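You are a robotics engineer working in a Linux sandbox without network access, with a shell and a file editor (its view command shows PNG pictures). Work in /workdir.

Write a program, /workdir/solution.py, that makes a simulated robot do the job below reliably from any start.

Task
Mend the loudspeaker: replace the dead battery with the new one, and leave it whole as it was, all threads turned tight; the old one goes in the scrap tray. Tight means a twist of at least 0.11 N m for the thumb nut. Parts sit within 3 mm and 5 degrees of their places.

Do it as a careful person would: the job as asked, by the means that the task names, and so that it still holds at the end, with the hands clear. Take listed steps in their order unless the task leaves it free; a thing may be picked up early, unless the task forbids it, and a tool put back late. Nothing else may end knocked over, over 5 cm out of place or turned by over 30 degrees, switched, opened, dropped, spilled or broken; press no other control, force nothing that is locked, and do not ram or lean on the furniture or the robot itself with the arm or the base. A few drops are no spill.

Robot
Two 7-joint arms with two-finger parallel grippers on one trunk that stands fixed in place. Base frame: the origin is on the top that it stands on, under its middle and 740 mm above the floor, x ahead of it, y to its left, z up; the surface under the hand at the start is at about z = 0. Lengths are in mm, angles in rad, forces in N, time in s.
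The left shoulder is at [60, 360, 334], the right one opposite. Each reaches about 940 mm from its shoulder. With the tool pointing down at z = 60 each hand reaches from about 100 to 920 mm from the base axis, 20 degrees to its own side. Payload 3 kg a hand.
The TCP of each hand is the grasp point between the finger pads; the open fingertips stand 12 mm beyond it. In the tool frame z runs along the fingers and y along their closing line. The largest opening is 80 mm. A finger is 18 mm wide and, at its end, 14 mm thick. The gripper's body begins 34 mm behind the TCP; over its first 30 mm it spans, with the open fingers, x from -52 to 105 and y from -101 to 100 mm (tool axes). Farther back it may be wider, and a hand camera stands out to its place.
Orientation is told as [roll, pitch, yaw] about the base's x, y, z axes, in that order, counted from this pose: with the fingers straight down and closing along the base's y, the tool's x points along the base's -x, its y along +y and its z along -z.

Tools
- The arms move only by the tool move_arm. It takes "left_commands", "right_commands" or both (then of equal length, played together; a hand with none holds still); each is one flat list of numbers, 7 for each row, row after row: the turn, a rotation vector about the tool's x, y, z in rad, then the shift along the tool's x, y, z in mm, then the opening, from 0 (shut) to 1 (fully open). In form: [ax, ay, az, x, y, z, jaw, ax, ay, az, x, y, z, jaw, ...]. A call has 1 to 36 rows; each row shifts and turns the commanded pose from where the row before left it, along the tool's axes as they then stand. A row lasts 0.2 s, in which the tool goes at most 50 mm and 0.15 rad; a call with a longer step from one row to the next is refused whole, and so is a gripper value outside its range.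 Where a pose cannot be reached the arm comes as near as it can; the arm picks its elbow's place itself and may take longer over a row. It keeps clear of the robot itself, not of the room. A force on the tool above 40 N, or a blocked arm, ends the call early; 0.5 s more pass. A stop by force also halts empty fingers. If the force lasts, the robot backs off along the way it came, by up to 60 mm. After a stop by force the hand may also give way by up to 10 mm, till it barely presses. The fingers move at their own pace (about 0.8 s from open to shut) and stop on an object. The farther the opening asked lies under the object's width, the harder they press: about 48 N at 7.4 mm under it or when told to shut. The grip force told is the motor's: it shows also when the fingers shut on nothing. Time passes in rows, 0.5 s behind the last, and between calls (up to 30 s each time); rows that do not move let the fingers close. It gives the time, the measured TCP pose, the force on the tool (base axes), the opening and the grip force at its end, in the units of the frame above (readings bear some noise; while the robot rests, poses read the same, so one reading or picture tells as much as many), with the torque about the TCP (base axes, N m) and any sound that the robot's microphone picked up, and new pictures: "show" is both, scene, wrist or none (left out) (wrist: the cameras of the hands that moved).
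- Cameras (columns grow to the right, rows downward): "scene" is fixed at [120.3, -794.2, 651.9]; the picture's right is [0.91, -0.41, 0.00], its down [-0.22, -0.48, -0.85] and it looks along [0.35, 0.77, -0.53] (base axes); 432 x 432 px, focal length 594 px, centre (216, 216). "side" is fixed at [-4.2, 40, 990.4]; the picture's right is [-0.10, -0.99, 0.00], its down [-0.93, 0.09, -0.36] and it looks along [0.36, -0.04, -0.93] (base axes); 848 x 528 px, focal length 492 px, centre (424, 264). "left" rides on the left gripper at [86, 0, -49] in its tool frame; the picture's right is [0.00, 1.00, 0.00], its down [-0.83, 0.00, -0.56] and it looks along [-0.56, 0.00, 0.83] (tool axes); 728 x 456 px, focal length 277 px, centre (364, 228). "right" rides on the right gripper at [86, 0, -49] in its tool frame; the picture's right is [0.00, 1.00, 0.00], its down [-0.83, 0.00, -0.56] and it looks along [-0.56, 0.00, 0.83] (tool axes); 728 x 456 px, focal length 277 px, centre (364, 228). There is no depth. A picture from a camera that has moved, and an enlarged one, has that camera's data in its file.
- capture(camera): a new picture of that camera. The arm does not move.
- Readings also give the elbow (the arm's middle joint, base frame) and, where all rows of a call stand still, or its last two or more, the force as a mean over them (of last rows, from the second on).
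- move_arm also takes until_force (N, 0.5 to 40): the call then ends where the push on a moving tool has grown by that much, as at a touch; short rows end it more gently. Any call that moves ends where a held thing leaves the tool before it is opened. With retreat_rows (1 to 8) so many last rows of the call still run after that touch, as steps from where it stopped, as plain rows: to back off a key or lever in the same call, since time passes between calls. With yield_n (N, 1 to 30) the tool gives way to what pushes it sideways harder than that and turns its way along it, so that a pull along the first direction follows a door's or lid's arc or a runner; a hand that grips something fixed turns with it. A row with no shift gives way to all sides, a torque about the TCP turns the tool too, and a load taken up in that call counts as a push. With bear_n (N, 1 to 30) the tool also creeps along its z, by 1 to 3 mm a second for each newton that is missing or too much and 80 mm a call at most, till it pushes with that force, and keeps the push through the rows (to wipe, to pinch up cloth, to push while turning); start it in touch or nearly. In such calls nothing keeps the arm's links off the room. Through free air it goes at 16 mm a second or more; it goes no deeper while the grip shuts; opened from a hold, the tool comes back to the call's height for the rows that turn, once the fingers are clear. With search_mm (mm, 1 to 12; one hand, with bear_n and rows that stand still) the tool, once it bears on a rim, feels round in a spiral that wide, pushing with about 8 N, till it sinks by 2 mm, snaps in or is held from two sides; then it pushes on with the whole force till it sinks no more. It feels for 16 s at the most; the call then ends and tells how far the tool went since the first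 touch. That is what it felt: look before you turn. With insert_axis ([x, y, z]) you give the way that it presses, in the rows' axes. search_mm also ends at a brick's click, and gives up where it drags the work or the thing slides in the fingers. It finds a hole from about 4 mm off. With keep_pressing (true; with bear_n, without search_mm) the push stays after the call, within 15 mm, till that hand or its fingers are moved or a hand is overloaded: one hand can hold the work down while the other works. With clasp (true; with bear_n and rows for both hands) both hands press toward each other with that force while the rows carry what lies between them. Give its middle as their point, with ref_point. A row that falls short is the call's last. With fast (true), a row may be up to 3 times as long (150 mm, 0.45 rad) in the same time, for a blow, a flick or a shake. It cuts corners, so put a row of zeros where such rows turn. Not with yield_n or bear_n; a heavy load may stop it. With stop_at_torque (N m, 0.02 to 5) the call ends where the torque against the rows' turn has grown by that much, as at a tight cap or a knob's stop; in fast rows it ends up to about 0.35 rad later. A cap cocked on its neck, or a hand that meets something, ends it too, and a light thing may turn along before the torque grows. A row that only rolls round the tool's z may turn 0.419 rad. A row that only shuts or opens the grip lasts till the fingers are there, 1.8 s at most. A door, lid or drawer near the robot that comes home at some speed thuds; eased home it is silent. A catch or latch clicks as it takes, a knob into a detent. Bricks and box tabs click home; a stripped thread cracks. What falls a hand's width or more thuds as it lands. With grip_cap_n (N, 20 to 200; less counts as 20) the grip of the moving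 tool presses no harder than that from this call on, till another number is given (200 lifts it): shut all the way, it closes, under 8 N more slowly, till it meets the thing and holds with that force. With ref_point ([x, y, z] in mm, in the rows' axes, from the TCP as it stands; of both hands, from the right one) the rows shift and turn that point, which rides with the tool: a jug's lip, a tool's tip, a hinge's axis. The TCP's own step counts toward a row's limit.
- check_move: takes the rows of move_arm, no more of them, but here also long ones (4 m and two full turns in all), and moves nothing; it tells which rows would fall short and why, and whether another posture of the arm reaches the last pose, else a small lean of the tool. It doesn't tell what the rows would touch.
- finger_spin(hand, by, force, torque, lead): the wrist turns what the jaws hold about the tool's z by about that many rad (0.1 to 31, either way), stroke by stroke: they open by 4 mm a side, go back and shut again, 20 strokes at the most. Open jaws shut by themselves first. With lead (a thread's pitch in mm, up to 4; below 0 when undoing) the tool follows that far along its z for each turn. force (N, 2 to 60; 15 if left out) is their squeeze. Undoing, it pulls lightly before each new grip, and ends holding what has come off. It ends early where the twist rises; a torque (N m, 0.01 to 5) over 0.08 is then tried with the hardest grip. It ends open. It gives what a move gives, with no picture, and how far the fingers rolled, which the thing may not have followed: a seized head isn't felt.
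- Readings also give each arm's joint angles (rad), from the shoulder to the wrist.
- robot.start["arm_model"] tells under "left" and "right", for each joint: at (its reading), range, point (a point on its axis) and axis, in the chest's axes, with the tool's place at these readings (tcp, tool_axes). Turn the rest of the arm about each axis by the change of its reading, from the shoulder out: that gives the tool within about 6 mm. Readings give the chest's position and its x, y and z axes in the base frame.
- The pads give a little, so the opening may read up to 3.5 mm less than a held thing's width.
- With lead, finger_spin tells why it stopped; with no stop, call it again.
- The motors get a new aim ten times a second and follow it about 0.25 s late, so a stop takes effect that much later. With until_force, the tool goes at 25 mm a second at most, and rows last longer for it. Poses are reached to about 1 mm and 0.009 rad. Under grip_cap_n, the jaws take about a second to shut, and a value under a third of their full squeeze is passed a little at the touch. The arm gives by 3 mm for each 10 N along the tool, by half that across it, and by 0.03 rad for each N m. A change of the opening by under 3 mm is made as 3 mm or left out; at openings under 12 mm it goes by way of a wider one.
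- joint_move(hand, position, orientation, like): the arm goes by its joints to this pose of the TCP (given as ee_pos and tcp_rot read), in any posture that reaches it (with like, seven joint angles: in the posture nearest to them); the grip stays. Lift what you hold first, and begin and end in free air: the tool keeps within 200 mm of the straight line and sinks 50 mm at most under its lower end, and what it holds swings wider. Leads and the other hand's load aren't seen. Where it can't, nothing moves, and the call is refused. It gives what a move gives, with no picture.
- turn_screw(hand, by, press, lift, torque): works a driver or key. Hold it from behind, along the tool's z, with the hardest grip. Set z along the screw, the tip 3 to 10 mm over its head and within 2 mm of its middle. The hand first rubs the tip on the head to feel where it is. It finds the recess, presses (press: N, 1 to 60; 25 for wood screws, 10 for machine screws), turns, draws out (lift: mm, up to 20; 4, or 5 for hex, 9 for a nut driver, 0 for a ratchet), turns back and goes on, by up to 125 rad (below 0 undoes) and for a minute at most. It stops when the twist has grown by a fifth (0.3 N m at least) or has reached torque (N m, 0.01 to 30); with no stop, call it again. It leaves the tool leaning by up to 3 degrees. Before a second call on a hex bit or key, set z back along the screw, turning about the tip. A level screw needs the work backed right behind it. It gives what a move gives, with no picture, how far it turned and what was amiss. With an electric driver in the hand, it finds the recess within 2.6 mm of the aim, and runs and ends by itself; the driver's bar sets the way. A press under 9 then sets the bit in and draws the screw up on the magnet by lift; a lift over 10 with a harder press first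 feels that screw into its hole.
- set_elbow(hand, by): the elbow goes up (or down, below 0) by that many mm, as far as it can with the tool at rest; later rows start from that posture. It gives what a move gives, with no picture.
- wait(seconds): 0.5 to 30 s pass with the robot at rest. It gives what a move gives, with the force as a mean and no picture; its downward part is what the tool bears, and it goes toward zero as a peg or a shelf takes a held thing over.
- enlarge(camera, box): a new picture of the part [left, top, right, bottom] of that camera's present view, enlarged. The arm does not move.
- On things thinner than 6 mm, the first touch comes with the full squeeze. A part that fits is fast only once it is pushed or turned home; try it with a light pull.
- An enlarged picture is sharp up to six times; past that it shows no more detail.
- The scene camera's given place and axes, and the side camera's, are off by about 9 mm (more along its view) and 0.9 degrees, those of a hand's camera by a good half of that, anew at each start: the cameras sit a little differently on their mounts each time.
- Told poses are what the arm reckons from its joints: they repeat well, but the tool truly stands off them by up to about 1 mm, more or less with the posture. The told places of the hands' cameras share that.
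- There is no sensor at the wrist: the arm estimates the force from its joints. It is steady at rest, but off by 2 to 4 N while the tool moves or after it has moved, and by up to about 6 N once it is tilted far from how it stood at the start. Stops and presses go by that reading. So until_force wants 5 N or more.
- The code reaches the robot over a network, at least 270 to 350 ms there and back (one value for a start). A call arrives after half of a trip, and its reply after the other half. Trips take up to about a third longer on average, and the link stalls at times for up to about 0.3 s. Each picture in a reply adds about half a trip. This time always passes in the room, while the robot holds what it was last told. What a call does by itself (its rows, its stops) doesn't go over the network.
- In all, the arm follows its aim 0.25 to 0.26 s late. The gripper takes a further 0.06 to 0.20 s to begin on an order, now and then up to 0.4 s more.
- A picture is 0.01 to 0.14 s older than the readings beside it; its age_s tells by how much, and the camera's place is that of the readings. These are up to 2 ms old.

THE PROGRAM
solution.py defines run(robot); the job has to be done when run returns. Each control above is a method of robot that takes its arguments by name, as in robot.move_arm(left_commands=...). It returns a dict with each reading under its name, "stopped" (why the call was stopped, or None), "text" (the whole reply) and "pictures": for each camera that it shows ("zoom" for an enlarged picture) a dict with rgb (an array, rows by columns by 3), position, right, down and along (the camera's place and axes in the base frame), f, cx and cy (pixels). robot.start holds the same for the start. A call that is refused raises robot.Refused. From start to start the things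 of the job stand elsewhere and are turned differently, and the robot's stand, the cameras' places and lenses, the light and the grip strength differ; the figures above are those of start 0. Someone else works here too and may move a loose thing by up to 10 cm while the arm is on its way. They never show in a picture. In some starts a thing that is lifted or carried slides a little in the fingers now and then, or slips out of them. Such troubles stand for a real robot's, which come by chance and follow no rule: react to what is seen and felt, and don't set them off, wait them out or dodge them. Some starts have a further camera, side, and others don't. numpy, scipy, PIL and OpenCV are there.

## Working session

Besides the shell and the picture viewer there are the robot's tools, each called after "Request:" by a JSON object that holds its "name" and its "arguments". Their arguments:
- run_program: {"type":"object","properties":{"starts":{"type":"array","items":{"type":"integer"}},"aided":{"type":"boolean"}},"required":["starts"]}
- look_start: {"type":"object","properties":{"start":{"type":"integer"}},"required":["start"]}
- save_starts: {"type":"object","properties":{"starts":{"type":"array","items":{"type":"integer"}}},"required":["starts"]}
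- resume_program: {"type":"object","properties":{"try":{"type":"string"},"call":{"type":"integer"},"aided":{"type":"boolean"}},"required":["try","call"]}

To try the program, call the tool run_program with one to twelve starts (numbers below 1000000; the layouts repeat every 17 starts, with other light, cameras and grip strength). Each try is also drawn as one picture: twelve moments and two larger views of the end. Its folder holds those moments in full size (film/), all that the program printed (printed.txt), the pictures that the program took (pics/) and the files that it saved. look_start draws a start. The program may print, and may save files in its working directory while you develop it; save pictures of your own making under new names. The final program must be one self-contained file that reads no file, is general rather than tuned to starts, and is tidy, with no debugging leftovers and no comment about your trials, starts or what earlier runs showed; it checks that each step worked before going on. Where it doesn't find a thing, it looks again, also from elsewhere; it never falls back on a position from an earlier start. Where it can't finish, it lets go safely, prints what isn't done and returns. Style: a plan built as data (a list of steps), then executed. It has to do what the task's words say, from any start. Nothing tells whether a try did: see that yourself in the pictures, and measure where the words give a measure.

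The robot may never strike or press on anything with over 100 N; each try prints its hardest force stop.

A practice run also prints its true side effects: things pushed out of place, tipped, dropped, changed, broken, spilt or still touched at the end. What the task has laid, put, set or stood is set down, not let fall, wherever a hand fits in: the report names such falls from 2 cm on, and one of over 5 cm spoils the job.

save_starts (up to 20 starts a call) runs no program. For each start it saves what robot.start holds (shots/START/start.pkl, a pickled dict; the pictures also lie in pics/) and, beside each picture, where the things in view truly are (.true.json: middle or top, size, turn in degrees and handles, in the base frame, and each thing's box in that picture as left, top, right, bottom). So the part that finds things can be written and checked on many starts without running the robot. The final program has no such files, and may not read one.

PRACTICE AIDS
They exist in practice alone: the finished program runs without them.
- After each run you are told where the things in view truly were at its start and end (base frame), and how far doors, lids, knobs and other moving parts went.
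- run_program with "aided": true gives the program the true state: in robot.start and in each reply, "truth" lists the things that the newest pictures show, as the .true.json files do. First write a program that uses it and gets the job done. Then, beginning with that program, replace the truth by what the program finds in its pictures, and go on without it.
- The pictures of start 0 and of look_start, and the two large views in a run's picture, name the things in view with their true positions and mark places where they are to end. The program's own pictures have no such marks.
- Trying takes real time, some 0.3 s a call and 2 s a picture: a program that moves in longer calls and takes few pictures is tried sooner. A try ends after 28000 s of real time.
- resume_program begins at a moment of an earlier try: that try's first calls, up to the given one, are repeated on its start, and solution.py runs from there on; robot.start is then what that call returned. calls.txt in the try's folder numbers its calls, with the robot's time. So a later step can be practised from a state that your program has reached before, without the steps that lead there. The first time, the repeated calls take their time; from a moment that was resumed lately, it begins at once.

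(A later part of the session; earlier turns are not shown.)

```bash
cd /workdir && cat src/e_arm.py
```

```text
# ---------------------------------------------------------------- the arms

SHOULDERS = {"left": np.array([60.0, 360.0, 334.0]), "right": np.array([60.0, -360.0, 334.0])}
WRIST_LENGTH, WRIST_OFFSET, SHOULDER_ROOM = 207.0, 88.0, 205.0
WRIST_MIDDLE, WRIST_PLAY = .785, 2.62  # the hand's yaw, counted from the direction in which the arm reaches
PLAIN_POSTURE = [.8, 0, 0, 2.2, 0, 1.2, -.7]
FULLY_OPEN = 80.0


class Arm:
    """One arm. aim is the pose that it has been told to take, tool the one that it reads."""

    def __init__(self, robot, side):
        self.robot, self.side, self.shoulder = robot, side, SHOULDERS[side]
        self.read(robot.start)
        self.aim, self.opening = self.tool, min(self.width, FULLY_OPEN)
        self.least_stretch, self.most_stretch = 230.0, 710.0

    def read(self, reply):
        turn = Rotation.from_euler("xyz", reply[self.side + "_tcp_rot"]).as_matrix()
        self.tool = frame(turn, reply[self.side + "_ee_pos"]) @ FINGERS_DOWN
        self.width, self.reply = reply[self.side + "_width"], reply

    def middle_yaw(self, pose):
        x, y, _ = pose[:3, 3] - self.shoulder
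        return math.atan2(y, x) + WRIST_MIDDLE

    def yaw(self, pose):
        """The hand's yaw, counted within the wrist's range."""
        middle = self.middle_yaw(pose)
        return middle + wrap(yaw_of(pose @ FINGERS_DOWN) - middle)

    def stretch(self, pose):
        """The distance from the shoulder to the wrist."""
        x, y, z = carry(inverse(pose), self.shoulder)
        return math.hypot(math.hypot(x, y) - WRIST_OFFSET, z + WRIST_LENGTH)

    def reaches(self, pose, reserve=0):
        wrist = pose[:2, 3] - WRIST_LENGTH * pose[:2, 2]
        return (self.least_stretch + reserve < self.stretch(pose) < self.most_stretch - reserve
                and math.dist(wrist, self.shoulder[:2] * [1, -1]) > SHOULDER_ROOM + reserve
                and abs(self.yaw(pose) - self.middle_yaw(pose)) < WRIST_PLAY)

    def coordinates(self, pose):
        """The hand's position, its yaw, and the lean that is left."""
        yaw = self.yaw(pose)
        return np.r_[pose[:3, 3], yaw, step_of(flat(yaw=-yaw) @ pose @ FINGERS_DOWN)[3:5]]

    def line(self, start, goal, pace=40.0, turn=.14):
        """The poses from start to goal, at most pace mm and turn rad apart."""
        start, goal = self.coordinates(start), self.coordinates(goal)
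        change = goal - start
        count = math.ceil(max(np.linalg.norm(change[:3]) / pace, np.linalg.norm(change[3:]) / turn, 1))
        return [flat(*at[:4]) @ nudge([0, 0, 0, at[4], at[5], 0]) @ FINGERS_DOWN
                for at in np.linspace(start, goal, count + 1)[1:]]

    @staticmethod
    def roll(start, angle, rise=0.0, turn=.41):
        """The poses from start on that turn the hand about its own axis, counter-clockwise as seen from above."""
        shares = np.linspace(0, 1, math.ceil(abs(angle) / turn) + 1)
        return [start @ nudge([0, 0, -rise * share, 0, 0, -angle * share]) for share in shares]

    def follow(self, poses, openings=None, **options):
        """Moves through the poses, one a row. Gives why it stopped, or None if it went all the way."""
        openings = np.broadcast_to(self.opening if openings is None else openings, len(poses))
        for first in range(0, len(poses), 36):
            batch = poses[first:first + 36]
            steps = [step_of(inverse(start) @ end) for start, end in zip([self.aim, *batch], batch)]
            rows = [[*step[3:], *step[:3], opening / FULLY_OPEN] for step, opening in zip(steps, openings[first:])]
            commands = {self.side + "_commands": np.round(rows, 6).ravel().tolist()}
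            shown = options.get("show", "none") if first + 36 >= len(poses) else "none"
            reply = self.robot.move_arm(**{**options, **commands, "show": shown})
            self.aim, self.opening = batch[-1], rows[-1][-1] * FULLY_OPEN
            self.read(reply)
            self.catch_up(steps[-1][:3], "bear_n" in options)
            if reply["stopped"]:
                return reply["stopped"]
        return None

    def catch_up(self, heading, crept):
        """Brings the aim into line with what the robot has made of its orders."""
        miss, text = step_of(inverse(self.aim) @ self.tool)[:3], self.reply["text"]
        if "row's line" in text and heading @ heading > .01:
            self.aim = self.aim @ flat(*heading * (miss @ heading) / (heading @ heading))
        elif self.reply["stopped"]:
            self.aim = self.tool
        elif crept:
            self.aim = self.aim @ flat(*miss)
        elif "out of reach" in text and np.linalg.norm(miss) > 3:
            stretch, self.aim = self.stretch(self.aim), self.tool
            if stretch < self.least_stretch + 20:
                self.least_stretch += 20
            elif stretch > self.most_stretch - 20:
                self.most_stretch -= 20
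            raise Setback("a pose was out of reach")

    def settle(self):
        """In free air the reading shows the aim, but for some scatter."""
        miss, scatter = step_of(inverse(self.aim) @ self.tool), np.array([.7] * 3 + [.006] * 3)
        self.aim = self.aim @ nudge(miss - np.clip(miss, -scatter, scatter) * [.7, .7, .7, 1, 1, 1])

    def go(self, poses, openings=None, **options):
        """Moves through the poses where nothing should be in the way."""
        reason = self.follow(poses, openings, **options)
        if reason:
            raise Setback(f"the {self.side} arm was stopped: {reason}")

    def swing(self, goal, posture):
        """Goes to a pose by the joints, in the posture nearest to the given one."""
        angles = Rotation.from_matrix((goal @ FINGERS_DOWN)[:3, :3]).as_euler("xyz")
        self.read(self.robot.joint_move(hand=self.side, position=goal[:3, 3].tolist(), orientation=angles.tolist(),
                                        like=posture))
        self.aim = self.tool

    def untwist(self):
        """Turning the hand brings the upper arm round little by little. This undoes it, high above the bench."""
        if abs(self.reply[self.side + "_joint angles"][2]) > .5 and self.tool[2, 3] > 250:
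            self.swing(self.tool, PLAIN_POSTURE)

    def heard(self, sound):
        return any(line.startswith("heard") and sound in line for line in self.reply["text"].splitlines())
```

```bash
cd /workdir && cat src/f_hand.py
```

```text
# ---------------------------------------------------------------- looking, taking and setting down

LOOK_HEIGHT, FINGER_ROOM = 60.0, 10.0
SHELL_LOOKOUTS = [hand_pose(-43, 0, 100, math.pi, .6), hand_pose(-30, 0, 100, math.pi, .45)]  # camera above the middle
PARKED, PARKED_POSTURE = hand_pose(200, 480, 780, .5), [.6, -.5, 0, 1.6, 0, 2, .3]  # the left hand, out of the way
LEVEL_HAND = frame([[-1, 0, 0], [0, 0, -1], [0, -1, 0]], (320, -60, 300))  # the left hand, pointing to the right
LEVEL_POSTURE = [.7, -.5, 0, 2.6, 2.1, 1, -1]


def lookout(x, y, yaw=QUARTER, z=320.0):
    """A pose above everything on the bench, from which the camera looks down on (x, y)."""
    return flat(x, y, 0, yaw) @ hand_pose(-.1 * z, 0, z, 0, .3)


class Bench:
    """Where everything is, as far as the hand camera has shown it."""

    def __init__(self):
        self.ground = np.full(GROUND.shape[:2], TALLEST, np.float32)
        self.speaker = flat()
        self.stack = [SHELL, DEAD_CELL, BOARD, PLATE, *NUTS, COVER]
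        self.loose, self.faces = {}, {}

    def place_of(self, part):
        return self.speaker @ part.seat if part in self.stack else self.loose.get(part)

    def forget(self, part):
        self.loose.pop(part, None)
        self.stack = [other for other in self.stack if other is not part]

    def things(self, without=None):
        """The pose and size of each thing that is not on the map of the ground."""
        return ([(self.speaker, size) for size in JIG_SIZES]
                + [(self.speaker @ flat(x), (8, 8, STUD_TOP)) for x in (-STUD_X, STUD_X)]
                + [(self.place_of(part), part.size) for part in [*self.stack, *self.loose] if part is not without])

    def room(self, without=None, on_ground=True):
        heights = self.ground * on_ground
        for pose, size in self.things(without):
            stamp(heights, pose, size)
        return Room(heights)

    def orient(self, views, part, pose, likely):
        """Of the poses with the same outline, the one in which the part's top looks as it did at first."""
        def score(option):
            looks = resemblance(views, part, option, self.faces[part]) if part in self.faces else option[2, 2]
            return looks + .05 * (option[:3, 0] @ likely[:3, 0] + option[:3, 2] @ likely[:3, 2])

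        return max(part.look_alikes(pose), key=score)

    def spot(self, view, part):
        """Looks for a loose part in a picture and notes its place. Gives whether it was seen."""
        last = self.loose.get(part)
        others = self.room(part, on_ground=last is not None)
        poses = [pose for pose in search(view, part) if others.fits([pose], np.zeros((1, 3)), 5)[0]]
        if not poses:
            return False
        pose = poses[0] if last is None else min(poses, key=lambda pose: apart(pose, last))
        turned = last is not None and pose[:3, 0] @ last[:3, 0] < 0
        self.loose[part] = pose @ flat(yaw=math.pi * turned)
        return True


class Hand:
    """The right hand with its camera, and the left one as its helper.

    held is the part in the right hand, hold that part's pose in the tool frame.
    astray is a part that may lie anyhow, with the pose in which it was last."""

    def __init__(self, robot):
        self.arm, self.helper, self.bench = Arm(robot, "right"), Arm(robot, "left"), Bench()
        self.eye = Eye(robot.start["pictures"]["right"], self.arm.tool)
        self.held = self.held_width = self.astray = None
        self.hold = self.bias = flat()
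        self.barred = set()

    def lose(self, part, pose, why):
        """Forgets a part's place. Gives the setback to raise."""
        self.bench.forget(part)
        self.held, self.astray = None, (part, pose)
        return Setback(f"the {part.name} {why}")

    def feel(self, poses, openings=None, **options):
        """Moves, and gives whether a touch or a twist ended the move."""
        reason = self.arm.follow(poses, openings, **options)
        if self.held and self.arm.width < self.held_width - 4:
            raise self.lose(self.held, self.arm.tool @ self.hold, "slipped out of the fingers")
        return bool(reason)

    def move(self, poses, openings=None, **options):
        if self.feel(poses, openings, **options):
            raise Setback("the arm was stopped: " + self.arm.reply["stopped"])

    def look(self, poses=(), openings=None):
        """Moves through the poses and takes a picture."""
        self.move([*poses, poses[-1] if poses else self.arm.aim], openings, show="wrist")
        return View(self.arm.reply["pictures"]["right"], self.arm.tool, self.eye)

    def slide_room(self):
        """The room to keep under the held part: as far as it can slide before it leaves the fingers, and some more."""
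        return FINGERTIP - carry(self.hold, body_of(self.held.size))[:, 2].min() + 5

    def look_from(self, goal, opening=None):
        """Goes up, across at the lowest height that is clear, and down to the goal; takes a picture there."""
        arm, room = self.arm, self.bench.room()
        opening = arm.opening if opening is None else opening
        points, pace = gripper_points(max(opening, arm.width)), 45
        if self.held:
            points, pace = np.vstack([points, carry(self.hold, body_of(self.held.size)) + [0, 0, self.slide_room()],
                                      carry(self.hold, underside(self.held)) + [0, 0, self.slide_room()]]), 25
        for height in np.arange(min(max(arm.aim[2, 3], goal[2, 3]), 130), 500, 6):
            start, end = (raised(pose, max(height - pose[2, 3], 0)) for pose in (arm.aim, goal))
            if room.fits(arm.line(start, end, 8), points, 12).all():
                break
        up, onward = arm.line(arm.aim, start, pace / 2), [start, *arm.line(start, end, pace), end, *arm.line(end, goal, pace)]
        view = self.look(up + onward, [arm.opening] * len(up) + [opening] * (len(onward) + 1))
        arm.settle()
        return view

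    def survey(self):
        """Looks over the bench for loose things that have been moved."""
        x, y = self.bench.speaker[:2, 3]
        try:
            view = self.look_from(lookout(x + 20, y - 60, z=360), None if self.held else FULLY_OPEN)
        finally:
            self.arm.untwist()
        for part, pose in list(self.bench.loose.items()):
            if np.allclose(pose, levelled(pose, 0), atol=.1):
                self.bench.spot(view, part)

    def find(self, part):
        """Looks for a part from one place after another, first round where it was last."""
        x, y = self.bench.loose.get(part, self.bench.speaker)[:2, 3]
        x, y = np.clip(x, 300, 480), np.clip(y, -150, 300)
        for pose in (lookout(x, y), lookout(x, y, 0), lookout(x, y, math.pi), lookout(x + 80, y - 150), lookout(x, y + 150)):
            if self.bench.spot(self.look_from(pose, FULLY_OPEN), part):
                return
        if part is TRAY:
            raise Setback(f"the {part.name} is nowhere to be seen")
        self.locate(part, flat(x, y))

    def look_round(self, part):
        """Three pictures of a loose part, from close by and from different sides."""
        arm, centre = self.arm, (self.bench.loose[part] @ part.middle)[:3, 3]
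        options = [flat(*centre, yaw) @ nudge([0, 0, 0, 0, pitch, 0]) @ hand_pose(0, 0, height, 0)
                   for height in (90, 170) for pitch in (0, .5) for yaw in np.arange(12) * math.pi / 6]
        costs = (self.bench.room().cost(options, gripper_points(FULLY_OPEN), {0: 1000, 12: 300})
                 + [2000 * (not arm.reaches(pose, 10)) + math.dist(pose[:3, 3], centre) / 2 + 30 * (1 + pose[2, 2])
                    + 10 * abs(arm.yaw(pose) - QUARTER) for pose in options])
        views = []
        for _ in range(3):
            views.append(self.look_from(options[np.argmin(costs)], FULLY_OPEN))
            costs += [max(130 - apart(pose @ self.eye.mount, views[-1].camera), 0) for pose in options]
        return views

    def locate(self, part, last):
        """Measures the pose of a part that may lie anyhow: from high above first, then from close by."""
        bench = self.bench
        bench.forget(part)
        self.astray = (part, last)
        twins = [bench.place_of(nut) for nut in NUTS if part in NUTS and bench.place_of(nut) is not None]

        def near(place, radius):
            return lambda pose: (apart(pose, place) < radius and all(apart(pose, twin) > 14 for twin in twins)
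                                 and -4 < (pose @ part.middle)[2, 3] < 90)

        x, y = np.clip(last[:2, 3], (300, -100), (450, 250))
        views = [self.look_from(lookout(x + dx, y + dy), FULLY_OPEN) for dx, dy in ((0, 0), (0, 90), (50, -90))]
        for radius in (150, 500):
            rough, agreement = triangulate(views, part, near(last, radius))
            if agreement > .4:
                bench.loose[part] = rough
                close = self.look_round(part)
                pose, agreement = triangulate(close, part, near(rough, 40))
                if agreement > .5:
                    bench.loose[part], self.astray = bench.orient(close, part, pose, last), None
                    return
                bench.forget(part)
        raise Setback(f"the {part.name} is nowhere to be seen")

    def choose_grip(self, part, to_fit, favourite):
        """The grip on a loose part that leaves the most room; one that suits the speaker if it is to be fitted."""
        room, place, costs = self.bench.room(part), self.bench.loose[part], []
        grips = [grip for grip in part.grips if grip.side == side_of(place)]
        for number, grip in enumerate(grips):
            pose, points = place @ grip.pose, gripper_points(grip.width + FINGER_ROOM)
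            body = carry(grip.pose, points[points[:, 2] < 0])
            in_part = np.abs(body - [0, 0, part.size[2] / 2]) < np.array(part.size) / 2 + 2
            possible = (self.arm.reaches(pose) and carry(pose, points)[:, 2].min() > 0
                        and not in_part.all(axis=1).any())
            costs.append(room.cost([pose], points, {-20: 10, -10: 10, -5: 10, 0: 10, 2.5: 4, 5: 2, 10: .5})[0]
                         + 100 * (not possible) + 15 * ((part, id(grip)) in self.barred)
                         + 3 * (to_fit and not grip.suits) + 5 * (1 + pose[2, 2]) + .01 * number - (grip is favourite))
        return grips[np.argmin(costs)]

    def inspect(self, part, to_fit=False):
        """Finds a loose part and measures its place from close by. Gives the grip to take it with."""
        bench, grip = self.bench, None
        if part not in bench.loose:
            self.find(part)
        for _ in range(6):
            expected, grip = bench.loose[part], self.choose_grip(part, to_fit, grip)
            try:
                view = self.look_from(raised(expected @ grip.pose, LOOK_HEIGHT), FULLY_OPEN)
            except Setback:
                self.barred.add((part, id(grip)))
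                raise
            pose, agreement = refine([view], part, expected, reaches=FAR)
            if agreement < .55:
                self.find(part)
                continue
            if part is NEW_CELL and part not in bench.faces:
                bench.faces[part] = max([face_of(view, part, option) for option in part.look_alikes(pose)[:2]], key=label_side)
            bench.loose[part] = bench.orient([view], part, pose, pose)
            if size_of(inverse(expected) @ bench.loose[part]) < 12 and self.choose_grip(part, to_fit, grip) is grip:
                return grip
        raise Setback(f"the {part.name}'s place could not be measured")

    def inspect_speaker(self, part):
        """Measures the pose of a part that sits in the speaker, and by those without play the speaker's own."""
        bench = self.bench
        expected = bench.place_of(part)
        poses = SHELL_LOOKOUTS if part is SHELL else [raised(part.grips[0].pose, LOOK_HEIGHT)]
        view = self.look_from(max([expected @ pose for pose in poses], key=lambda pose: self.arm.reaches(pose, 20)), FULLY_OPEN)
        found, agreement = refine([view], part, expected)
        if agreement < .55 or apart(found, expected) > 3.5 or abs(yaw_of(inverse(expected) @ found)) > math.radians(5):
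            raise Setback(f"the {part.name} does not sit in its place")
        if part in (BOARD, PLATE, COVER):
            bench.faces.setdefault(part, face_of(view, part, found))
        if part in (SHELL, PLATE, COVER):
            bench.speaker = levelled(found @ inverse(part.seat), 0)
        return found

    def grasp(self, part, pose, grip):
        """Comes down from the looking height and shuts the fingers on a part."""
        arm, goal = self.arm, pose @ grip.pose
        above, near = raised(goal, LOOK_HEIGHT), goal @ flat(25 * goal[2, 0], 0, 25 * goal[2, 2])
        path = [arm.aim, *arm.line(arm.aim, above), *arm.line(above, near, 5), *arm.line(near, goal, 5)]
        if self.feel(path, grip.width + FINGER_ROOM, until_force=12):
            if math.dist(arm.tool[:3, 3], goal[:3, 3]) > 3:
                self.barred.add((part, id(grip)))
                raise Setback(f"the fingers met something on their way to the {part.name}")
            self.move([raised(arm.tool, .5)])
        view = self.look([arm.aim], 0)
        if abs(arm.width + .8 - grip.width) > 3:
            self.move([arm.aim], grip.width + FINGER_ROOM)
            raise Setback(f"the fingers missed the {part.name}")
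        seen, agreement = refine([view], part, pose)
        self.take_up(view, part, seen if agreement > .3 else pose)

    def take_up(self, view, part, pose):
        """Notes how a part lies in the fingers, and by how much a picture alone would misjudge that."""
        self.held, self.hold, self.held_width = part, inverse(view.tool) @ pose, self.arm.width
        self.bias = inverse(refine([view], part, pose, SLIDE_SPREAD, axes=view.tool)[0]) @ pose
        self.bench.forget(part)

    def check_hold(self, view):
        """Measures how the part lies in the fingers now."""
        expected = view.tool @ self.hold @ inverse(self.bias)
        pose, agreement = refine([view], self.held, expected, SLIDE_SPREAD, VERY_FAR, view.tool)
        if agreement < .3:
            pose, agreement = refine([view], self.held, expected, TWIST_SPREAD, VERY_FAR, view.tool)
        if agreement > max(refine([view], self.held, expected, [1e-4] * 6, (3,))[1] + .15, .4):
            self.hold = inverse(view.tool) @ pose @ self.bias

    def lower(self, target, clearance):
        """Brings the held part down on the target till it touches. Gives how far above the target it stopped."""
        arm, clearance = self.arm, max(clearance, self.slide_room())
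        self.check_hold(self.look_from(raised(target, clearance) @ inverse(self.hold)))
        goal = target @ inverse(self.hold)
        above, near, below = (raised(goal, height) for height in (clearance, 5, -5))
        self.feel([*arm.line(arm.aim, above), above, *arm.line(above, near, 4), *arm.line(near, below, 1.5)], until_force=8)
        gap = clearance + 2
        while 1.5 < self.height_above(target) < gap - 1:
            gap = self.height_above(target)
            self.feel(arm.line(arm.aim, below, 2), until_force=11)
        if self.height_above(target) > 1.5:
            self.check_hold(self.look())
        return self.height_above(target)

    def height_above(self, target):
        return (self.arm.tool @ self.hold)[2, 3] - target[2, 3]

    def let_go(self):
        """Takes the push off the part and opens the fingers. Gives the pose in which it was left."""
        arm = self.arm
        pose, self.held = arm.tool @ self.hold, None
        relaxed = raised(arm.aim, max(arm.tool[2, 3] - arm.aim[2, 3], 0))
        self.move([relaxed, relaxed], [arm.opening, min(arm.width + FINGER_ROOM, FULLY_OPEN)])
        return pose

    def resting(self):
        """The pose in which to set the held part down: as it hangs, but a nut that lay on its side is tipped."""
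        side = side_of(FINGERS_DOWN @ self.hold)
        return self.held.rest(side + .48 * round(self.hold[1, 0]) * (side % 2))

    def free_places(self):
        """Places on the table for the held part where it can also be taken up again, the best first."""
        arm, part, room = self.arm, self.held, self.bench.room()
        holds, yaw = [self.resting() @ inverse(self.hold), part.grips[0].pose], yaw_of(self.bench.speaker)
        turns = (0, -1, 1, 2)
        places = [flat(x, y, 0, yaw + turn * QUARTER) for x in range(190, 500, 15) for y in range(-250, 480, 15) for turn in turns]
        places = np.array([place for place in places if all(arm.reaches(place @ hold, 30) for hold in holds)])
        hands = [carry(hold, gripper_points(arm.width + FINGER_ROOM)) for hold in holds]
        costs = (room.cost(places, underside(part), {-5: 20000, 7.5: 5000, 15: 500, 25: 250, 35: 100})
                 + room.cost(places, hands[0], {-20: 10000, -10: 10000, 2.5: 5000, 10: 400, 20: 80})
                 + room.cost(places, hands[1], {-10: 1500, 2.5: 1500, 10: 200, 20: 40})
                 + [apart(place, self.bench.speaker) + 30 * abs(arm.yaw(hand) - arm.yaw(arm.aim))
                    + 300 * max(abs(arm.yaw(hand) - arm.middle_yaw(hand)) - 1.9, 0)
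                    for place, hand in zip(places, places @ holds[0])])
        return places[np.argsort(costs)]

    def place_in_tray(self):
        """The best place in the scrap tray for the held part; it may lean if the arm needs that."""
        arm, grip, tray = self.arm, self.resting() @ inverse(self.hold), self.bench.loose[TRAY]
        options = [(tray @ flat(x, y, TRAY_FLOOR + 25 * math.sin(abs(lean)), turn) @ nudge([0, 0, 0, 0, lean, 0]),
                    math.hypot(x, y) + 200 * abs(lean))
                   for x in (0, -18, 18) for y in (0, -9, 9) for lean in (0, -.3, .3, -.6, .6)
                   for turn in np.arange(12) * math.pi / 6]
        hands = [place @ grip for place, _ in options]
        costs = (self.bench.room(TRAY).cost(hands, gripper_points(arm.width + FINGER_ROOM), {0: 1000, 10: 100, 25: 20})
                 + [fine + 5000 * (not arm.reaches(hand, 10) or hand[2, 0] < -.35) + 5 * abs(arm.yaw(hand) - QUARTER)
                    for hand, (_, fine) in zip(hands, options)])
        return options[np.argmin(costs)][0] @ self.resting()

    def touch_down(self):
        """Brings the held part down on a free place of the table. Gives its pose there."""
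        places = self.free_places()
        for _ in range(3):
            target = places[0] @ self.resting()
            try:
                if self.lower(target, 55) < 5:
                    return target
            except Setback:
                if not self.held:
                    raise
            places = [place for place in places if apart(place, places[0]) > 130]
        raise Setback(f"no place was free for the {self.held.name}")

    def lay_aside(self):
        """Sets the held part down on the table."""
        part, target = self.held, self.touch_down()
        self.bench.loose[part] = target = levelled(target, 0) if .1 < abs(target[2, 2]) < .9 else target
        self.let_go()
        view = self.look(self.arm.line(self.arm.aim, raised(self.arm.aim, LOOK_HEIGHT)))
        self.bench.loose[part], agreement = refine([view], part, target, reaches=FAR)
        if agreement < .5:
            raise self.lose(part, target, "does not lie where it was put")

    def turn_over(self):
        """Hands the held part to the left hand, which rolls it upright, and takes it back."""
        arm, helper, part = self.arm, self.helper, self.held
        side, end = side_of(FINGERS_DOWN @ self.hold), -np.sign(self.hold[0, 0])
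        angle = wrap(-end * side * QUARTER - .5) + .5
        level = LEVEL_HAND @ flat(yaw=np.sign(angle) * QUARTER)
        jaws = flat(*level[:3, 3], end * QUARTER)
        inset = inverse(part.middle @ flat(end * (part.size[0] / 2 - 8)))
        lying, upright = jaws @ rolled(side) @ inset, jaws @ inset
        grip = part.spare_grip(0, -part.size[0] / 4, -.3, math.pi * (end < 0))
        self.check_hold(self.look_from(flat(y=-60) @ lying @ inverse(self.hold)))
        helper.swing(raised(LEVEL_HAND, 200), LEVEL_POSTURE)
        try:
            helper.go(helper.roll(helper.aim, -np.sign(angle) * QUARTER) + helper.line(raised(level, 200), level))
            self.move(arm.line(arm.aim, lying @ inverse(self.hold), 5), until_force=12)
            helper.go([level], 0)
            if abs(helper.width - arm.width) > 4:
                raise Setback(f"the left hand missed the {part.name}")
            self.let_go()
            self.astray = (part, upright)
            self.look_from(raised(upright @ grip.pose, LOOK_HEIGHT), FULLY_OPEN)
            helper.go(helper.roll(level, angle))
            self.grasp(part, refine([self.look()], part, upright, (4, 4, .01, .02, .02, .05))[0], grip)
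            self.astray = None
        finally:
            back = flat(y=40) @ helper.aim
            helper.go([helper.aim, *helper.line(helper.aim, back, 20), *helper.line(back, raised(back, 200))], FULLY_OPEN)
            helper.swing(PARKED, PARKED_POSTURE)
        arm.untwist()

    def recover(self):
        """Finds the part that has gone astray and, unless it is scrap, brings it to lie upright on the table."""
        part, bench = self.astray[0], self.bench
        self.locate(*self.astray)
        pose = bench.loose[part]
        clear = bench.room(part, on_ground=False).fits([levelled(pose, 0)], underside(part), 0)[0]
        if clear and tilt_of(pose) < .1 and pose[2, 3] < 3:
            bench.loose[part] = levelled(pose, 0)
        elif part in NUTS and apart(pose, bench.speaker @ part.seat) < 3 and tilt_of(pose) < .3:
            bench.forget(part)
            bench.stack.append(part)
        elif part is not DEAD_CELL:
            self.set_right(part)

    def set_right(self, part):
        """Takes a loose part as it lies and sets it down upright, by way of a better place if need be."""
        for _ in range(3):
            grip = self.inspect(part, to_fit=side_of(self.bench.loose[part]) > 0)
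            self.grasp(part, self.bench.loose[part], grip)
            if grip.side and grip.suits and part not in NUTS:
                self.turn_over()
            self.lay_aside()
            if side_of(self.bench.loose[part]) == 0:
                return
        raise Setback(f"the {part.name} could not be set upright")

    def fetch(self, part):
        """Takes a loose part in a grip that suits the speaker, by way of a better place if need be."""
        for _ in range(3):
            grip = self.inspect(part, to_fit=True)
            if tilt_of(self.bench.loose[part]) > .01:
                self.set_right(part)
                continue
            self.grasp(part, self.bench.loose[part], grip)
            if grip.suits:
                return
            self.lay_aside()
        raise Setback(f"the {part.name} could not be gripped the right way")
```

```bash
cd /workdir && cat src/g_job.py src/z_debug.py; cat build.sh mk.sh lg.sh ed.py
```

```text
# ---------------------------------------------------------------- the steps

STROKE, NUT_OPENING = 4.6, 27.0
ATTEMPTS = 5


def fold_away(hand, _):
    """Lifts both hands clear of the bench and parks the left one."""
    for arm in (hand.helper, hand.arm):
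        top = flat(-30, 0, max(380 - arm.aim[2, 3], 0)) @ arm.aim
        arm.go(arm.line(arm.aim, top) + (arm.line(top, PARKED) if arm is hand.helper else []), FULLY_OPEN)


def find_speaker(hand):
    """Gives a picture that shows the closed speaker, and its cover's pose."""
    for pose in (lookout(300, -20, z=380), lookout(300, 150, z=380), lookout(330, 80, 0, 380), lookout(300, -200, z=380)):
        view = hand.look_from(pose)
        hand.eye.learn_table(view)
        for cover in search(view, COVER, COVER.seat[2, 3]):
            return view, cover @ flat(yaw=math.pi * (wrap(yaw_of(cover)) > 0))
    raise Setback("the speaker is nowhere to be seen")


def map_bench(hand, _):
    """Finds the speaker, calibrates the camera on it, and maps what stands round it."""
    arm, bench = hand.arm, hand.bench
    overview, cover = find_speaker(hand)
    poses = [cover @ hand_pose(x, 0, 116, yaw) for x, yaw in ((0, math.pi), (0, -QUARTER), (0, QUARTER), (70, QUARTER))]
    close_views = [hand.look_from(poses[0])] + [hand.look(arm.line(arm.aim, pose)) for pose in poses[1:]]
    cover = hand.eye.calibrate(close_views + [overview], cover)
    if cover is None:
        raise Setback("the pictures of the speaker do not agree")
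    bench.speaker = levelled(cover, 0)
    x, y = cover[:2, 3]
    views = [hand.look_from(lookout(x, y - 40, 0, 380)), hand.look_from(hand_pose(x + 200, y - 100, 380, math.pi)), overview]
    for part in (TRAY, NEW_CELL):
        any(bench.spot(view, part) for view in views)
    bench.ground = carve(views, bench.things())


def take_out(hand, part):
    """Grips a part that sits in the speaker."""
    hand.grasp(part, hand.inspect_speaker(part), part.grips[0])


def unclip(hand):
    """Pulls the cover off while its side pressure holds the shell against the jig's rim."""
    arm, sideways = hand.arm, hand.bench.speaker[:3, 1]
    start = arm.aim
    for lean in (8, 11, 14):
        leaning = flat(*lean * sideways) @ start
        hand.move(arm.line(arm.aim, leaning, 2))
        for lift in range(2, 12):
            hand.move([raised(leaning, lift)])
            if arm.heard("pop"):
                hand.move(arm.line(arm.aim, raised(start, lift)))
                return
            if arm.tool[2, 3] > start[2, 3] + 4:
                break
        hand.move(arm.line(arm.aim, start, 3))
    hand.let_go()
    hand.bench.stack.append(COVER)
    raise Setback("the cover did not come off")


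def nut_grip(hand, nut, height, angle):
    """The hand's pose at the start of a stroke by that angle."""
    stud = hand.bench.speaker @ nut.seat
    return hand_pose(*stud[:2, 3], height + nut.grips[0].pose[2, 3], hand.arm.middle_yaw(stud) - angle / 2)


def stroke(hand, nut, height, angle, pace=.41, **options):
    """Takes a new grip on a nut with its underside at that height and turns it by the angle (above 0: off).

    Gives how far it turned, and whether it met resistance."""
    arm, grip = hand.arm, nut_grip(hand, nut, height, angle)
    hand.move([*arm.roll(arm.aim, arm.yaw(grip) - arm.yaw(arm.aim)), grip], NUT_OPENING)
    arm.settle()
    rise = np.clip(height + angle * THREAD_LEAD, nut.seat[2, 3], NUT_ON_STUD) - height
    resisted = hand.feel(arm.roll(grip, angle, rise, pace), 0, **options)
    if abs(arm.width - 16.7) > 3:
        hand.move([arm.aim], NUT_OPENING)
        raise hand.lose(nut, hand.bench.place_of(nut), "is not on its stud")
    return abs(arm.yaw(arm.tool) - arm.yaw(grip)), resisted


def plate_height(view, bench, nut):
    plate = refine([view], PLATE, bench.place_of(PLATE), (2, 2, 3, .02, .04, .02))[0]
    return (plate @ flat(nut.seat[0, 3], 0, PLATE.size[2]))[2, 3]


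def unscrew(hand, nut):
    """Turns a nut till it lifts off without the speaker."""
    arm, bench = hand.arm, hand.bench
    hand.inspect_speaker(PLATE)
    stud, turned = bench.place_of(nut), 0.0
    grip = nut_grip(hand, nut, stud[2, 3], STROKE)
    hand.look_from(raised(grip, 30), NUT_OPENING)
    hand.move(arm.line(arm.aim, grip, 5), until_force=12)
    while turned < 2 * THREAD_TURN:
        turned += stroke(hand, nut, min(stud[2, 3] + turned * THREAD_LEAD, NUT_ON_STUD), STROKE)[0]
        if turned > THREAD_TURN + 2:
            before, after = hand.look(), hand.look([raised(arm.aim, 3.5)])
            if plate_height(after, bench, nut) - plate_height(before, bench, nut) < 1.5:
                resting = refine([before], nut, levelled(stud, NUT_ON_STUD))[0]
                return hand.take_up(after, nut, after.tool @ inverse(before.tool) @ resting)
            hand.move([raised(arm.aim, -3.5)])
    raise Setback(f"the {nut.name} did not come off")


def remove(hand, part):
    """Takes a part off the speaker and lays it on the table."""
    if part not in hand.bench.stack:
        hand.inspect(part)
        return
    if part in NUTS:
        unscrew(hand, part)
    else:
        take_out(hand, part)
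    if part is COVER:
        unclip(hand)
    hand.lay_aside()


def check_tray(bench, view):
    tray, agreement = refine([view], TRAY, bench.loose[TRAY], reaches=(30, 14, 8))
    if agreement < .4 or apart(tray, bench.loose[TRAY]) > 8:
        del bench.loose[TRAY]
        raise Setback("the scrap tray has been moved")


def in_tray(bench, part, pose):
    corners = carry(inverse(bench.loose[TRAY]) @ pose, body_of(part.size))
    return np.all(np.abs(corners[:, :2]) < np.array(TRAY.size[:2]) / 2 + 2) and corners[:, 2].min() < TRAY_FLOOR + 4


def scrap(hand, part):
    """Lays a part in the scrap tray."""
    arm, bench = hand.arm, hand.bench
    if TRAY not in bench.loose:
        hand.find(TRAY)
    if part in bench.stack:
        take_out(hand, part)
    elif in_tray(bench, part, bench.loose[part]):
        return bench.forget(part)
    else:
        grip = hand.inspect(part)
        hand.grasp(part, bench.loose[part], grip)
    target = hand.place_in_tray()
    check_tray(bench, hand.look_from(raised(target, 70) @ inverse(hand.hold)))
    if hand.lower(target, 30) > 6:
        raise Setback(f"the {part.name} did not reach the tray's floor")
    rest = hand.resting()
    left = levelled(hand.let_go(), TRAY_FLOOR) @ rest
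    view = hand.look(arm.line(arm.aim, raised(arm.aim, 90)))
    left, agreement = refine([view], part, left, reaches=FAR)
    if agreement < .4 or not in_tray(bench, part, left):
        raise hand.lose(part, left, "does not lie in the tray")


def bring(hand, part):
    """Measures the speaker's place, then fetches the part that comes next."""
    hand.inspect_speaker(PLATE if PLATE in hand.bench.stack else SHELL)
    hand.fetch(part)


def insert(hand, part, target, snug=1.5, allowed=1.5):
    """Lowers the held part into the speaker, feeling round for the way in if it stands on an edge."""
    arm = hand.arm
    if hand.lower(target, max(part.entry - target[2, 3], 0) + hand.slide_room() + 2) > snug:
        hand.feel([arm.aim] * 2, bear_n=8, search_mm=4)
        hand.feel(arm.line(arm.aim, raised(arm.aim, -hand.height_above(target) - 4), 2), until_force=8)
    if not -2.5 < hand.height_above(target) < allowed:
        raise Setback(f"the {part.name} did not go into its place")


def leave(hand, part):
    """Lets go of a part in the speaker and checks that it sits there."""
    pose = hand.let_go()
    hand.bench.stack.append(part)
    try:
        hand.inspect_speaker(part)
    except Setback:
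        raise hand.lose(part, pose, "does not sit in its place") from None


def fit(hand, part):
    """Lays a part in its place in the speaker."""
    bring(hand, part)
    insert(hand, part, hand.bench.speaker @ part.seat)
    leave(hand, part)


def tighten(hand, nut):
    """Runs a nut down its stud, then turns it slowly till it has resisted twice. Gives whether it did."""
    turned, resisted_before = 0.0, False
    for _ in range(20):
        height = max(NUT_ON_STUD - turned * THREAD_LEAD, nut.seat[2, 3])
        if turned < THREAD_TURN - 2.5:
            turned += stroke(hand, nut, height, -min(STROKE, THREAD_TURN - 1.5 - turned), stop_at_torque=.3)[0]
            continue
        angle, resisted = stroke(hand, nut, height, -2.6, pace=.075, stop_at_torque=.25)
        turned += angle
        if resisted and resisted_before and angle < .4:
            return True
        resisted_before = resisted
    return False


def screw_on(hand, nut):
    """Sets a nut on its stud and turns it tight."""
    arm, bench = hand.arm, hand.bench
    if nut in bench.stack:
        unscrew(hand, nut)
        hand.lay_aside()
    bring(hand, nut)
    grip = nut_grip(hand, nut, NUT_ON_STUD, -STROKE)
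    insert(hand, nut, flat(*grip[:2, 3], NUT_ON_STUD, yaw_of(grip @ hand.hold)), 1.2, 2.5)
    hand.let_go()
    bench.stack.append(nut)
    tight = tighten(hand, nut)
    hand.move([arm.aim, *arm.line(arm.aim, raised(arm.aim, 30), 15)], NUT_OPENING)
    if not tight:
        raise Setback(f"the {nut.name} does not get tight")


def push_home(hand):
    """Pushes straight down, harder step by step, till there is a snap. Gives whether it came."""
    arm = hand.arm
    for depth in (6, *[1.5] * 12):
        x, y, push = arm.reply["right_wrist_force"]
        if push > 34:
            break
        hand.feel([flat(.1 * x, .1 * y, -depth) @ arm.aim] * 2)
        if arm.heard("snap"):
            return True
    return False


def clip_on(hand, cover):
    """Sets the cover on the shell and pushes it home."""
    bring(hand, cover)
    insert(hand, cover, hand.bench.speaker @ cover.seat, 2.5, 2.5)
    if not (hand.arm.heard("snap") or push_home(hand)):
        raise Setback("the cover did not snap in")
    hand.let_go()
    hand.bench.stack.append(cover)


def stand_back(hand, _):
    hand.inspect_speaker(COVER)
    hand.survey()


Step = namedtuple("Step", "aim action part")
PLAN = [
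    Step("lift the hands clear", fold_away, None),
    Step("find the speaker and map the bench", map_bench, None),
    Step("take off the cover", remove, COVER),
    *[Step(f"unscrew the {nut.name}", remove, nut) for nut in NUTS],
    Step("take out the driver plate", remove, PLATE),
    Step("take out the board", remove, BOARD),
    Step("put the dead battery in the scrap tray", scrap, DEAD_CELL),
    Step("put in the new battery", fit, NEW_CELL),
    Step("put back the board", fit, BOARD),
    Step("put back the driver plate", fit, PLATE),
    *[Step(f"screw the {nut.name} tight", screw_on, nut) for nut in NUTS],
    Step("clip the cover on", clip_on, COVER),
    Step("check the speaker and stand back", stand_back, None),
]


def carry_out(step, hand, refused):
    """Tries a step till it has worked, each time with an empty hand. Gives whether it did."""
    for _ in range(ATTEMPTS):
        try:
            if hand.held:
                hand.lay_aside()
            if step.part:
                hand.survey()
            if hand.astray:
                hand.recover()
            step.action(hand, step.part)
            return True
        except (Setback, refused) as trouble:
            print(f"While trying to {step.aim}: {trouble}.")
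    return False


def withdraw(hand, refused):
    """Sets down what the hand holds, opens it and lifts it clear, as far as each of these can be done."""
    arm = hand.arm
    for action in (lambda: hand.held and hand.lay_aside(),
                   lambda: hand.held and hand.feel(arm.line(arm.aim, raised(arm.aim, -arm.aim[2, 3])), until_force=8),
                   hand.let_go, lambda: arm.go(arm.line(arm.aim, raised(arm.aim, max(300 - arm.aim[2, 3], 0))))):
        with contextlib.suppress(Setback, refused):
            action()


def run(robot):
    hand = Hand(robot)
    for number, step in enumerate(PLAN):
        if not carry_out(step, hand, robot.Refused):
            withdraw(hand, robot.Refused)
            print("Not done: " + "; ".join(rest.aim for rest in PLAN[number:]) + ".")
            return
    print("The loudspeaker is mended.")


# ================================================================ development only
import sys, pickle, time, traceback
_run = run
_LOG = dict(views=[], fits=[], moves=[])
def _p(pose): return "(%.1f %.1f %.1f | %.1f t%.1f)" % (*pose[:3, 3], math.degrees(yaw_of(pose)), math.degrees(tilt_of(pose)))
def _caller(n=2):
    return ">".join(f.name for f in traceback.extract_stack()[:-n] if f.name not in ("run", "_w", "<module>", "<listcomp>", "move", "feel", "follow", "carry_out", "main") and f.filename == _caller.__code__.co_filename)
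def _hook(owner, name, after):
    old = getattr(owner, name) if owner else globals()[name]
    def _w(*a, **k):
        r = old(*a, **k); after(r, *a, **k); return r
    setattr(owner, name, _w) if owner else globals().__setitem__(name, _w)
_N = [0]
def _read(r, arm, reply):
    if reply is arm.robot.start: return
    _N[0] += 1; s = arm.side
    ex = [l.replace("the force on the tool changed by as much as was asked; the commanded pose now lies on the row's line, as far along as the tool got", "TOUCH").replace("the torque grew by the amount asked; the commanded pose is now the measured one", "TWIST").replace(" (right hand)", "")[:250] for l in reply["text"].split("\n") if not l.startswith(("left_", "right_", "left j", "right j", "time_s", "chest", "head ", "stops so", "picture"))]
    d = (arm.tool - arm.aim)[:3, 3]
    _LOG["moves"].append((_N[0], _caller(), arm.aim, arm.tool, reply[s + "_joint angles"], reply["stopped"]))
    print("#%d t%.0f %s %s d%s F%s Tz%.2f w%.1f q%.1f" % (_N[0], reply["time_s"], _caller(), _p(arm.tool @ FINGERS_DOWN), d.round(1).tolist(), reply[s + "_wrist_force"], reply[s + "_ft_torque"][2], arm.width, reply[s + "_joint angles"][2]), *ex)
    if reply.get("truth"): _LOG["truth"] = reply["truth"]
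def _view(r, view, picture, tool, eye):
    view.n = len(_LOG["views"])
    _LOG["views"].append(dict(call=_N[0], tag=_caller(), jpg=cv2.imencode(".png", picture["rgb"])[1], cam={k: picture[k] for k in picture if k != "rgb"}, tool=tool, truth=_LOG.pop("truth", None)))
    _LOG["eye"] = eye
def _refine(r, views, part, pose, *a, **k):
    c = _caller().replace(">refine_held", "")
    if "search" in c or "triangulate" in c: return
    _LOG["fits"].append(dict(view=views[0].n, part=part.name, prior=pose, pose=r[0], agreement=r[1], tag=c))
    t = ""
    for o in _LOG["views"][views[0].n]["truth"] or []:
        if "centre" in o and o["name"].split()[-1] == part.name.split()[-1] and np.linalg.norm(np.array(o["centre"][:2]) - r[0][:2, 3]) < 25: t += " TRUE %s %s %s z%s" % (o["centre"][:2], o["yaw"], o.get("tilt"), o["foot_top_z"][0])
    print("     fit v%d %s %s -> %s a%.2f%s" % (views[0].n, part.name, _p(pose), _p(r[0]), r[1], t))
_hook(Arm, "read", _read); _hook(View, "__init__", _view); _hook(None, "refine", _refine)
_hook(Bench, "spot", lambda r, b, v, p: print("     spot v%d %s %s" % (v.n, p.name, _p(b.loose[p]) if r else "NOT SEEN")))
_hook(Hand, "lower", lambda r, h, *a: print("     gap %.1f" % r))
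_hook(Hand, "choose_grip", lambda r, h, p, *a: print("     grip", [g is r for g in p.grips].index(True), r.side, r.suits))
def _truth(view, part):
    return [(o["centre"], o["yaw"], o.get("tilt"), o["foot_top_z"]) for o in _LOG["views"][view.n]["truth"] or [] if "centre" in o and o["name"].split()[-1] == part.name.split()[-1] and (part.name[:4] not in ("dead", "new ") or o["name"] == part.name)]
_hook(None, "triangulate", lambda r, v, p, *a: print("     tri v%d %s %s a%.2f TRUE %s" % (v[0].n, p.name, None if r[0] is None else _p(r[0] @ p.middle), r[1], _truth(v[0], p))))
_carry = carry_out
def carry_out(step, hand, refused):
    print("==", step.aim); _LOG["hand"] = hand
    return _carry(step, hand, refused)
def run(robot):
    real = sys.stdout; sys.stdout = open("out.txt", "w", buffering=1); t0 = time.process_time()
    try:
        _run(robot)
    except Exception:
        print("CRASH", traceback.format_exc())
    h = _LOG.pop("hand"); e = _LOG.pop("eye", None)
    pickle.dump(dict(_LOG, mount=h.eye.mount, table=h.eye.table_colour, ground=h.bench.ground.astype(np.int16)), open("log.pkl", "wb"))
    sys.stdout.flush(); sys.stdout = real
    L = open("out.txt").read().splitlines()
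    print("\n".join([l[:160] for l in L if l.startswith(("While", "Not done", "The loud", "CRASH"))][:12]), "cpu %.0f" % (time.process_time() - t0))
#!/bin/bash
cd /workdir
if [ "$1" = final ]; then cat src/[a-g]_*.py > solution.py; else cat src/[a-g]_*.py src/z_debug.py > solution.py; fi
python -m pyflakes solution.py 2>/dev/null; python -c "import solution" && wc -l solution.py
#!/bin/bash
cd /workdir; cat src/[a-g]_*.py src/z_debug.py $1 > solution.py; python -c "import solution"
#!/bin/bash
# lg.sh RUN FROM-PATTERN [lines]
sed -n "/$2/,\$p" /workdir/runs/$1*/out.txt | grep -v "^    [ ~]*[~^]" | sed -E 's/_run>//; s/look_from>look/LF/; s/ Tz[-0-9.]+//; s/ q[-0-9.]+//; s/; the commanded pose.*//' | cut -c1-${4:-190} | head -${3:-80}
def sub(f,*pairs):
    f='/workdir/src/'+f; s=open(f).read()
    for a,b in zip(pairs[::2],pairs[1::2]):
        assert s.count(a)==1,(s.count(a),a)
        s=s.replace(a,b)
    open(f,'w').write(s)
```

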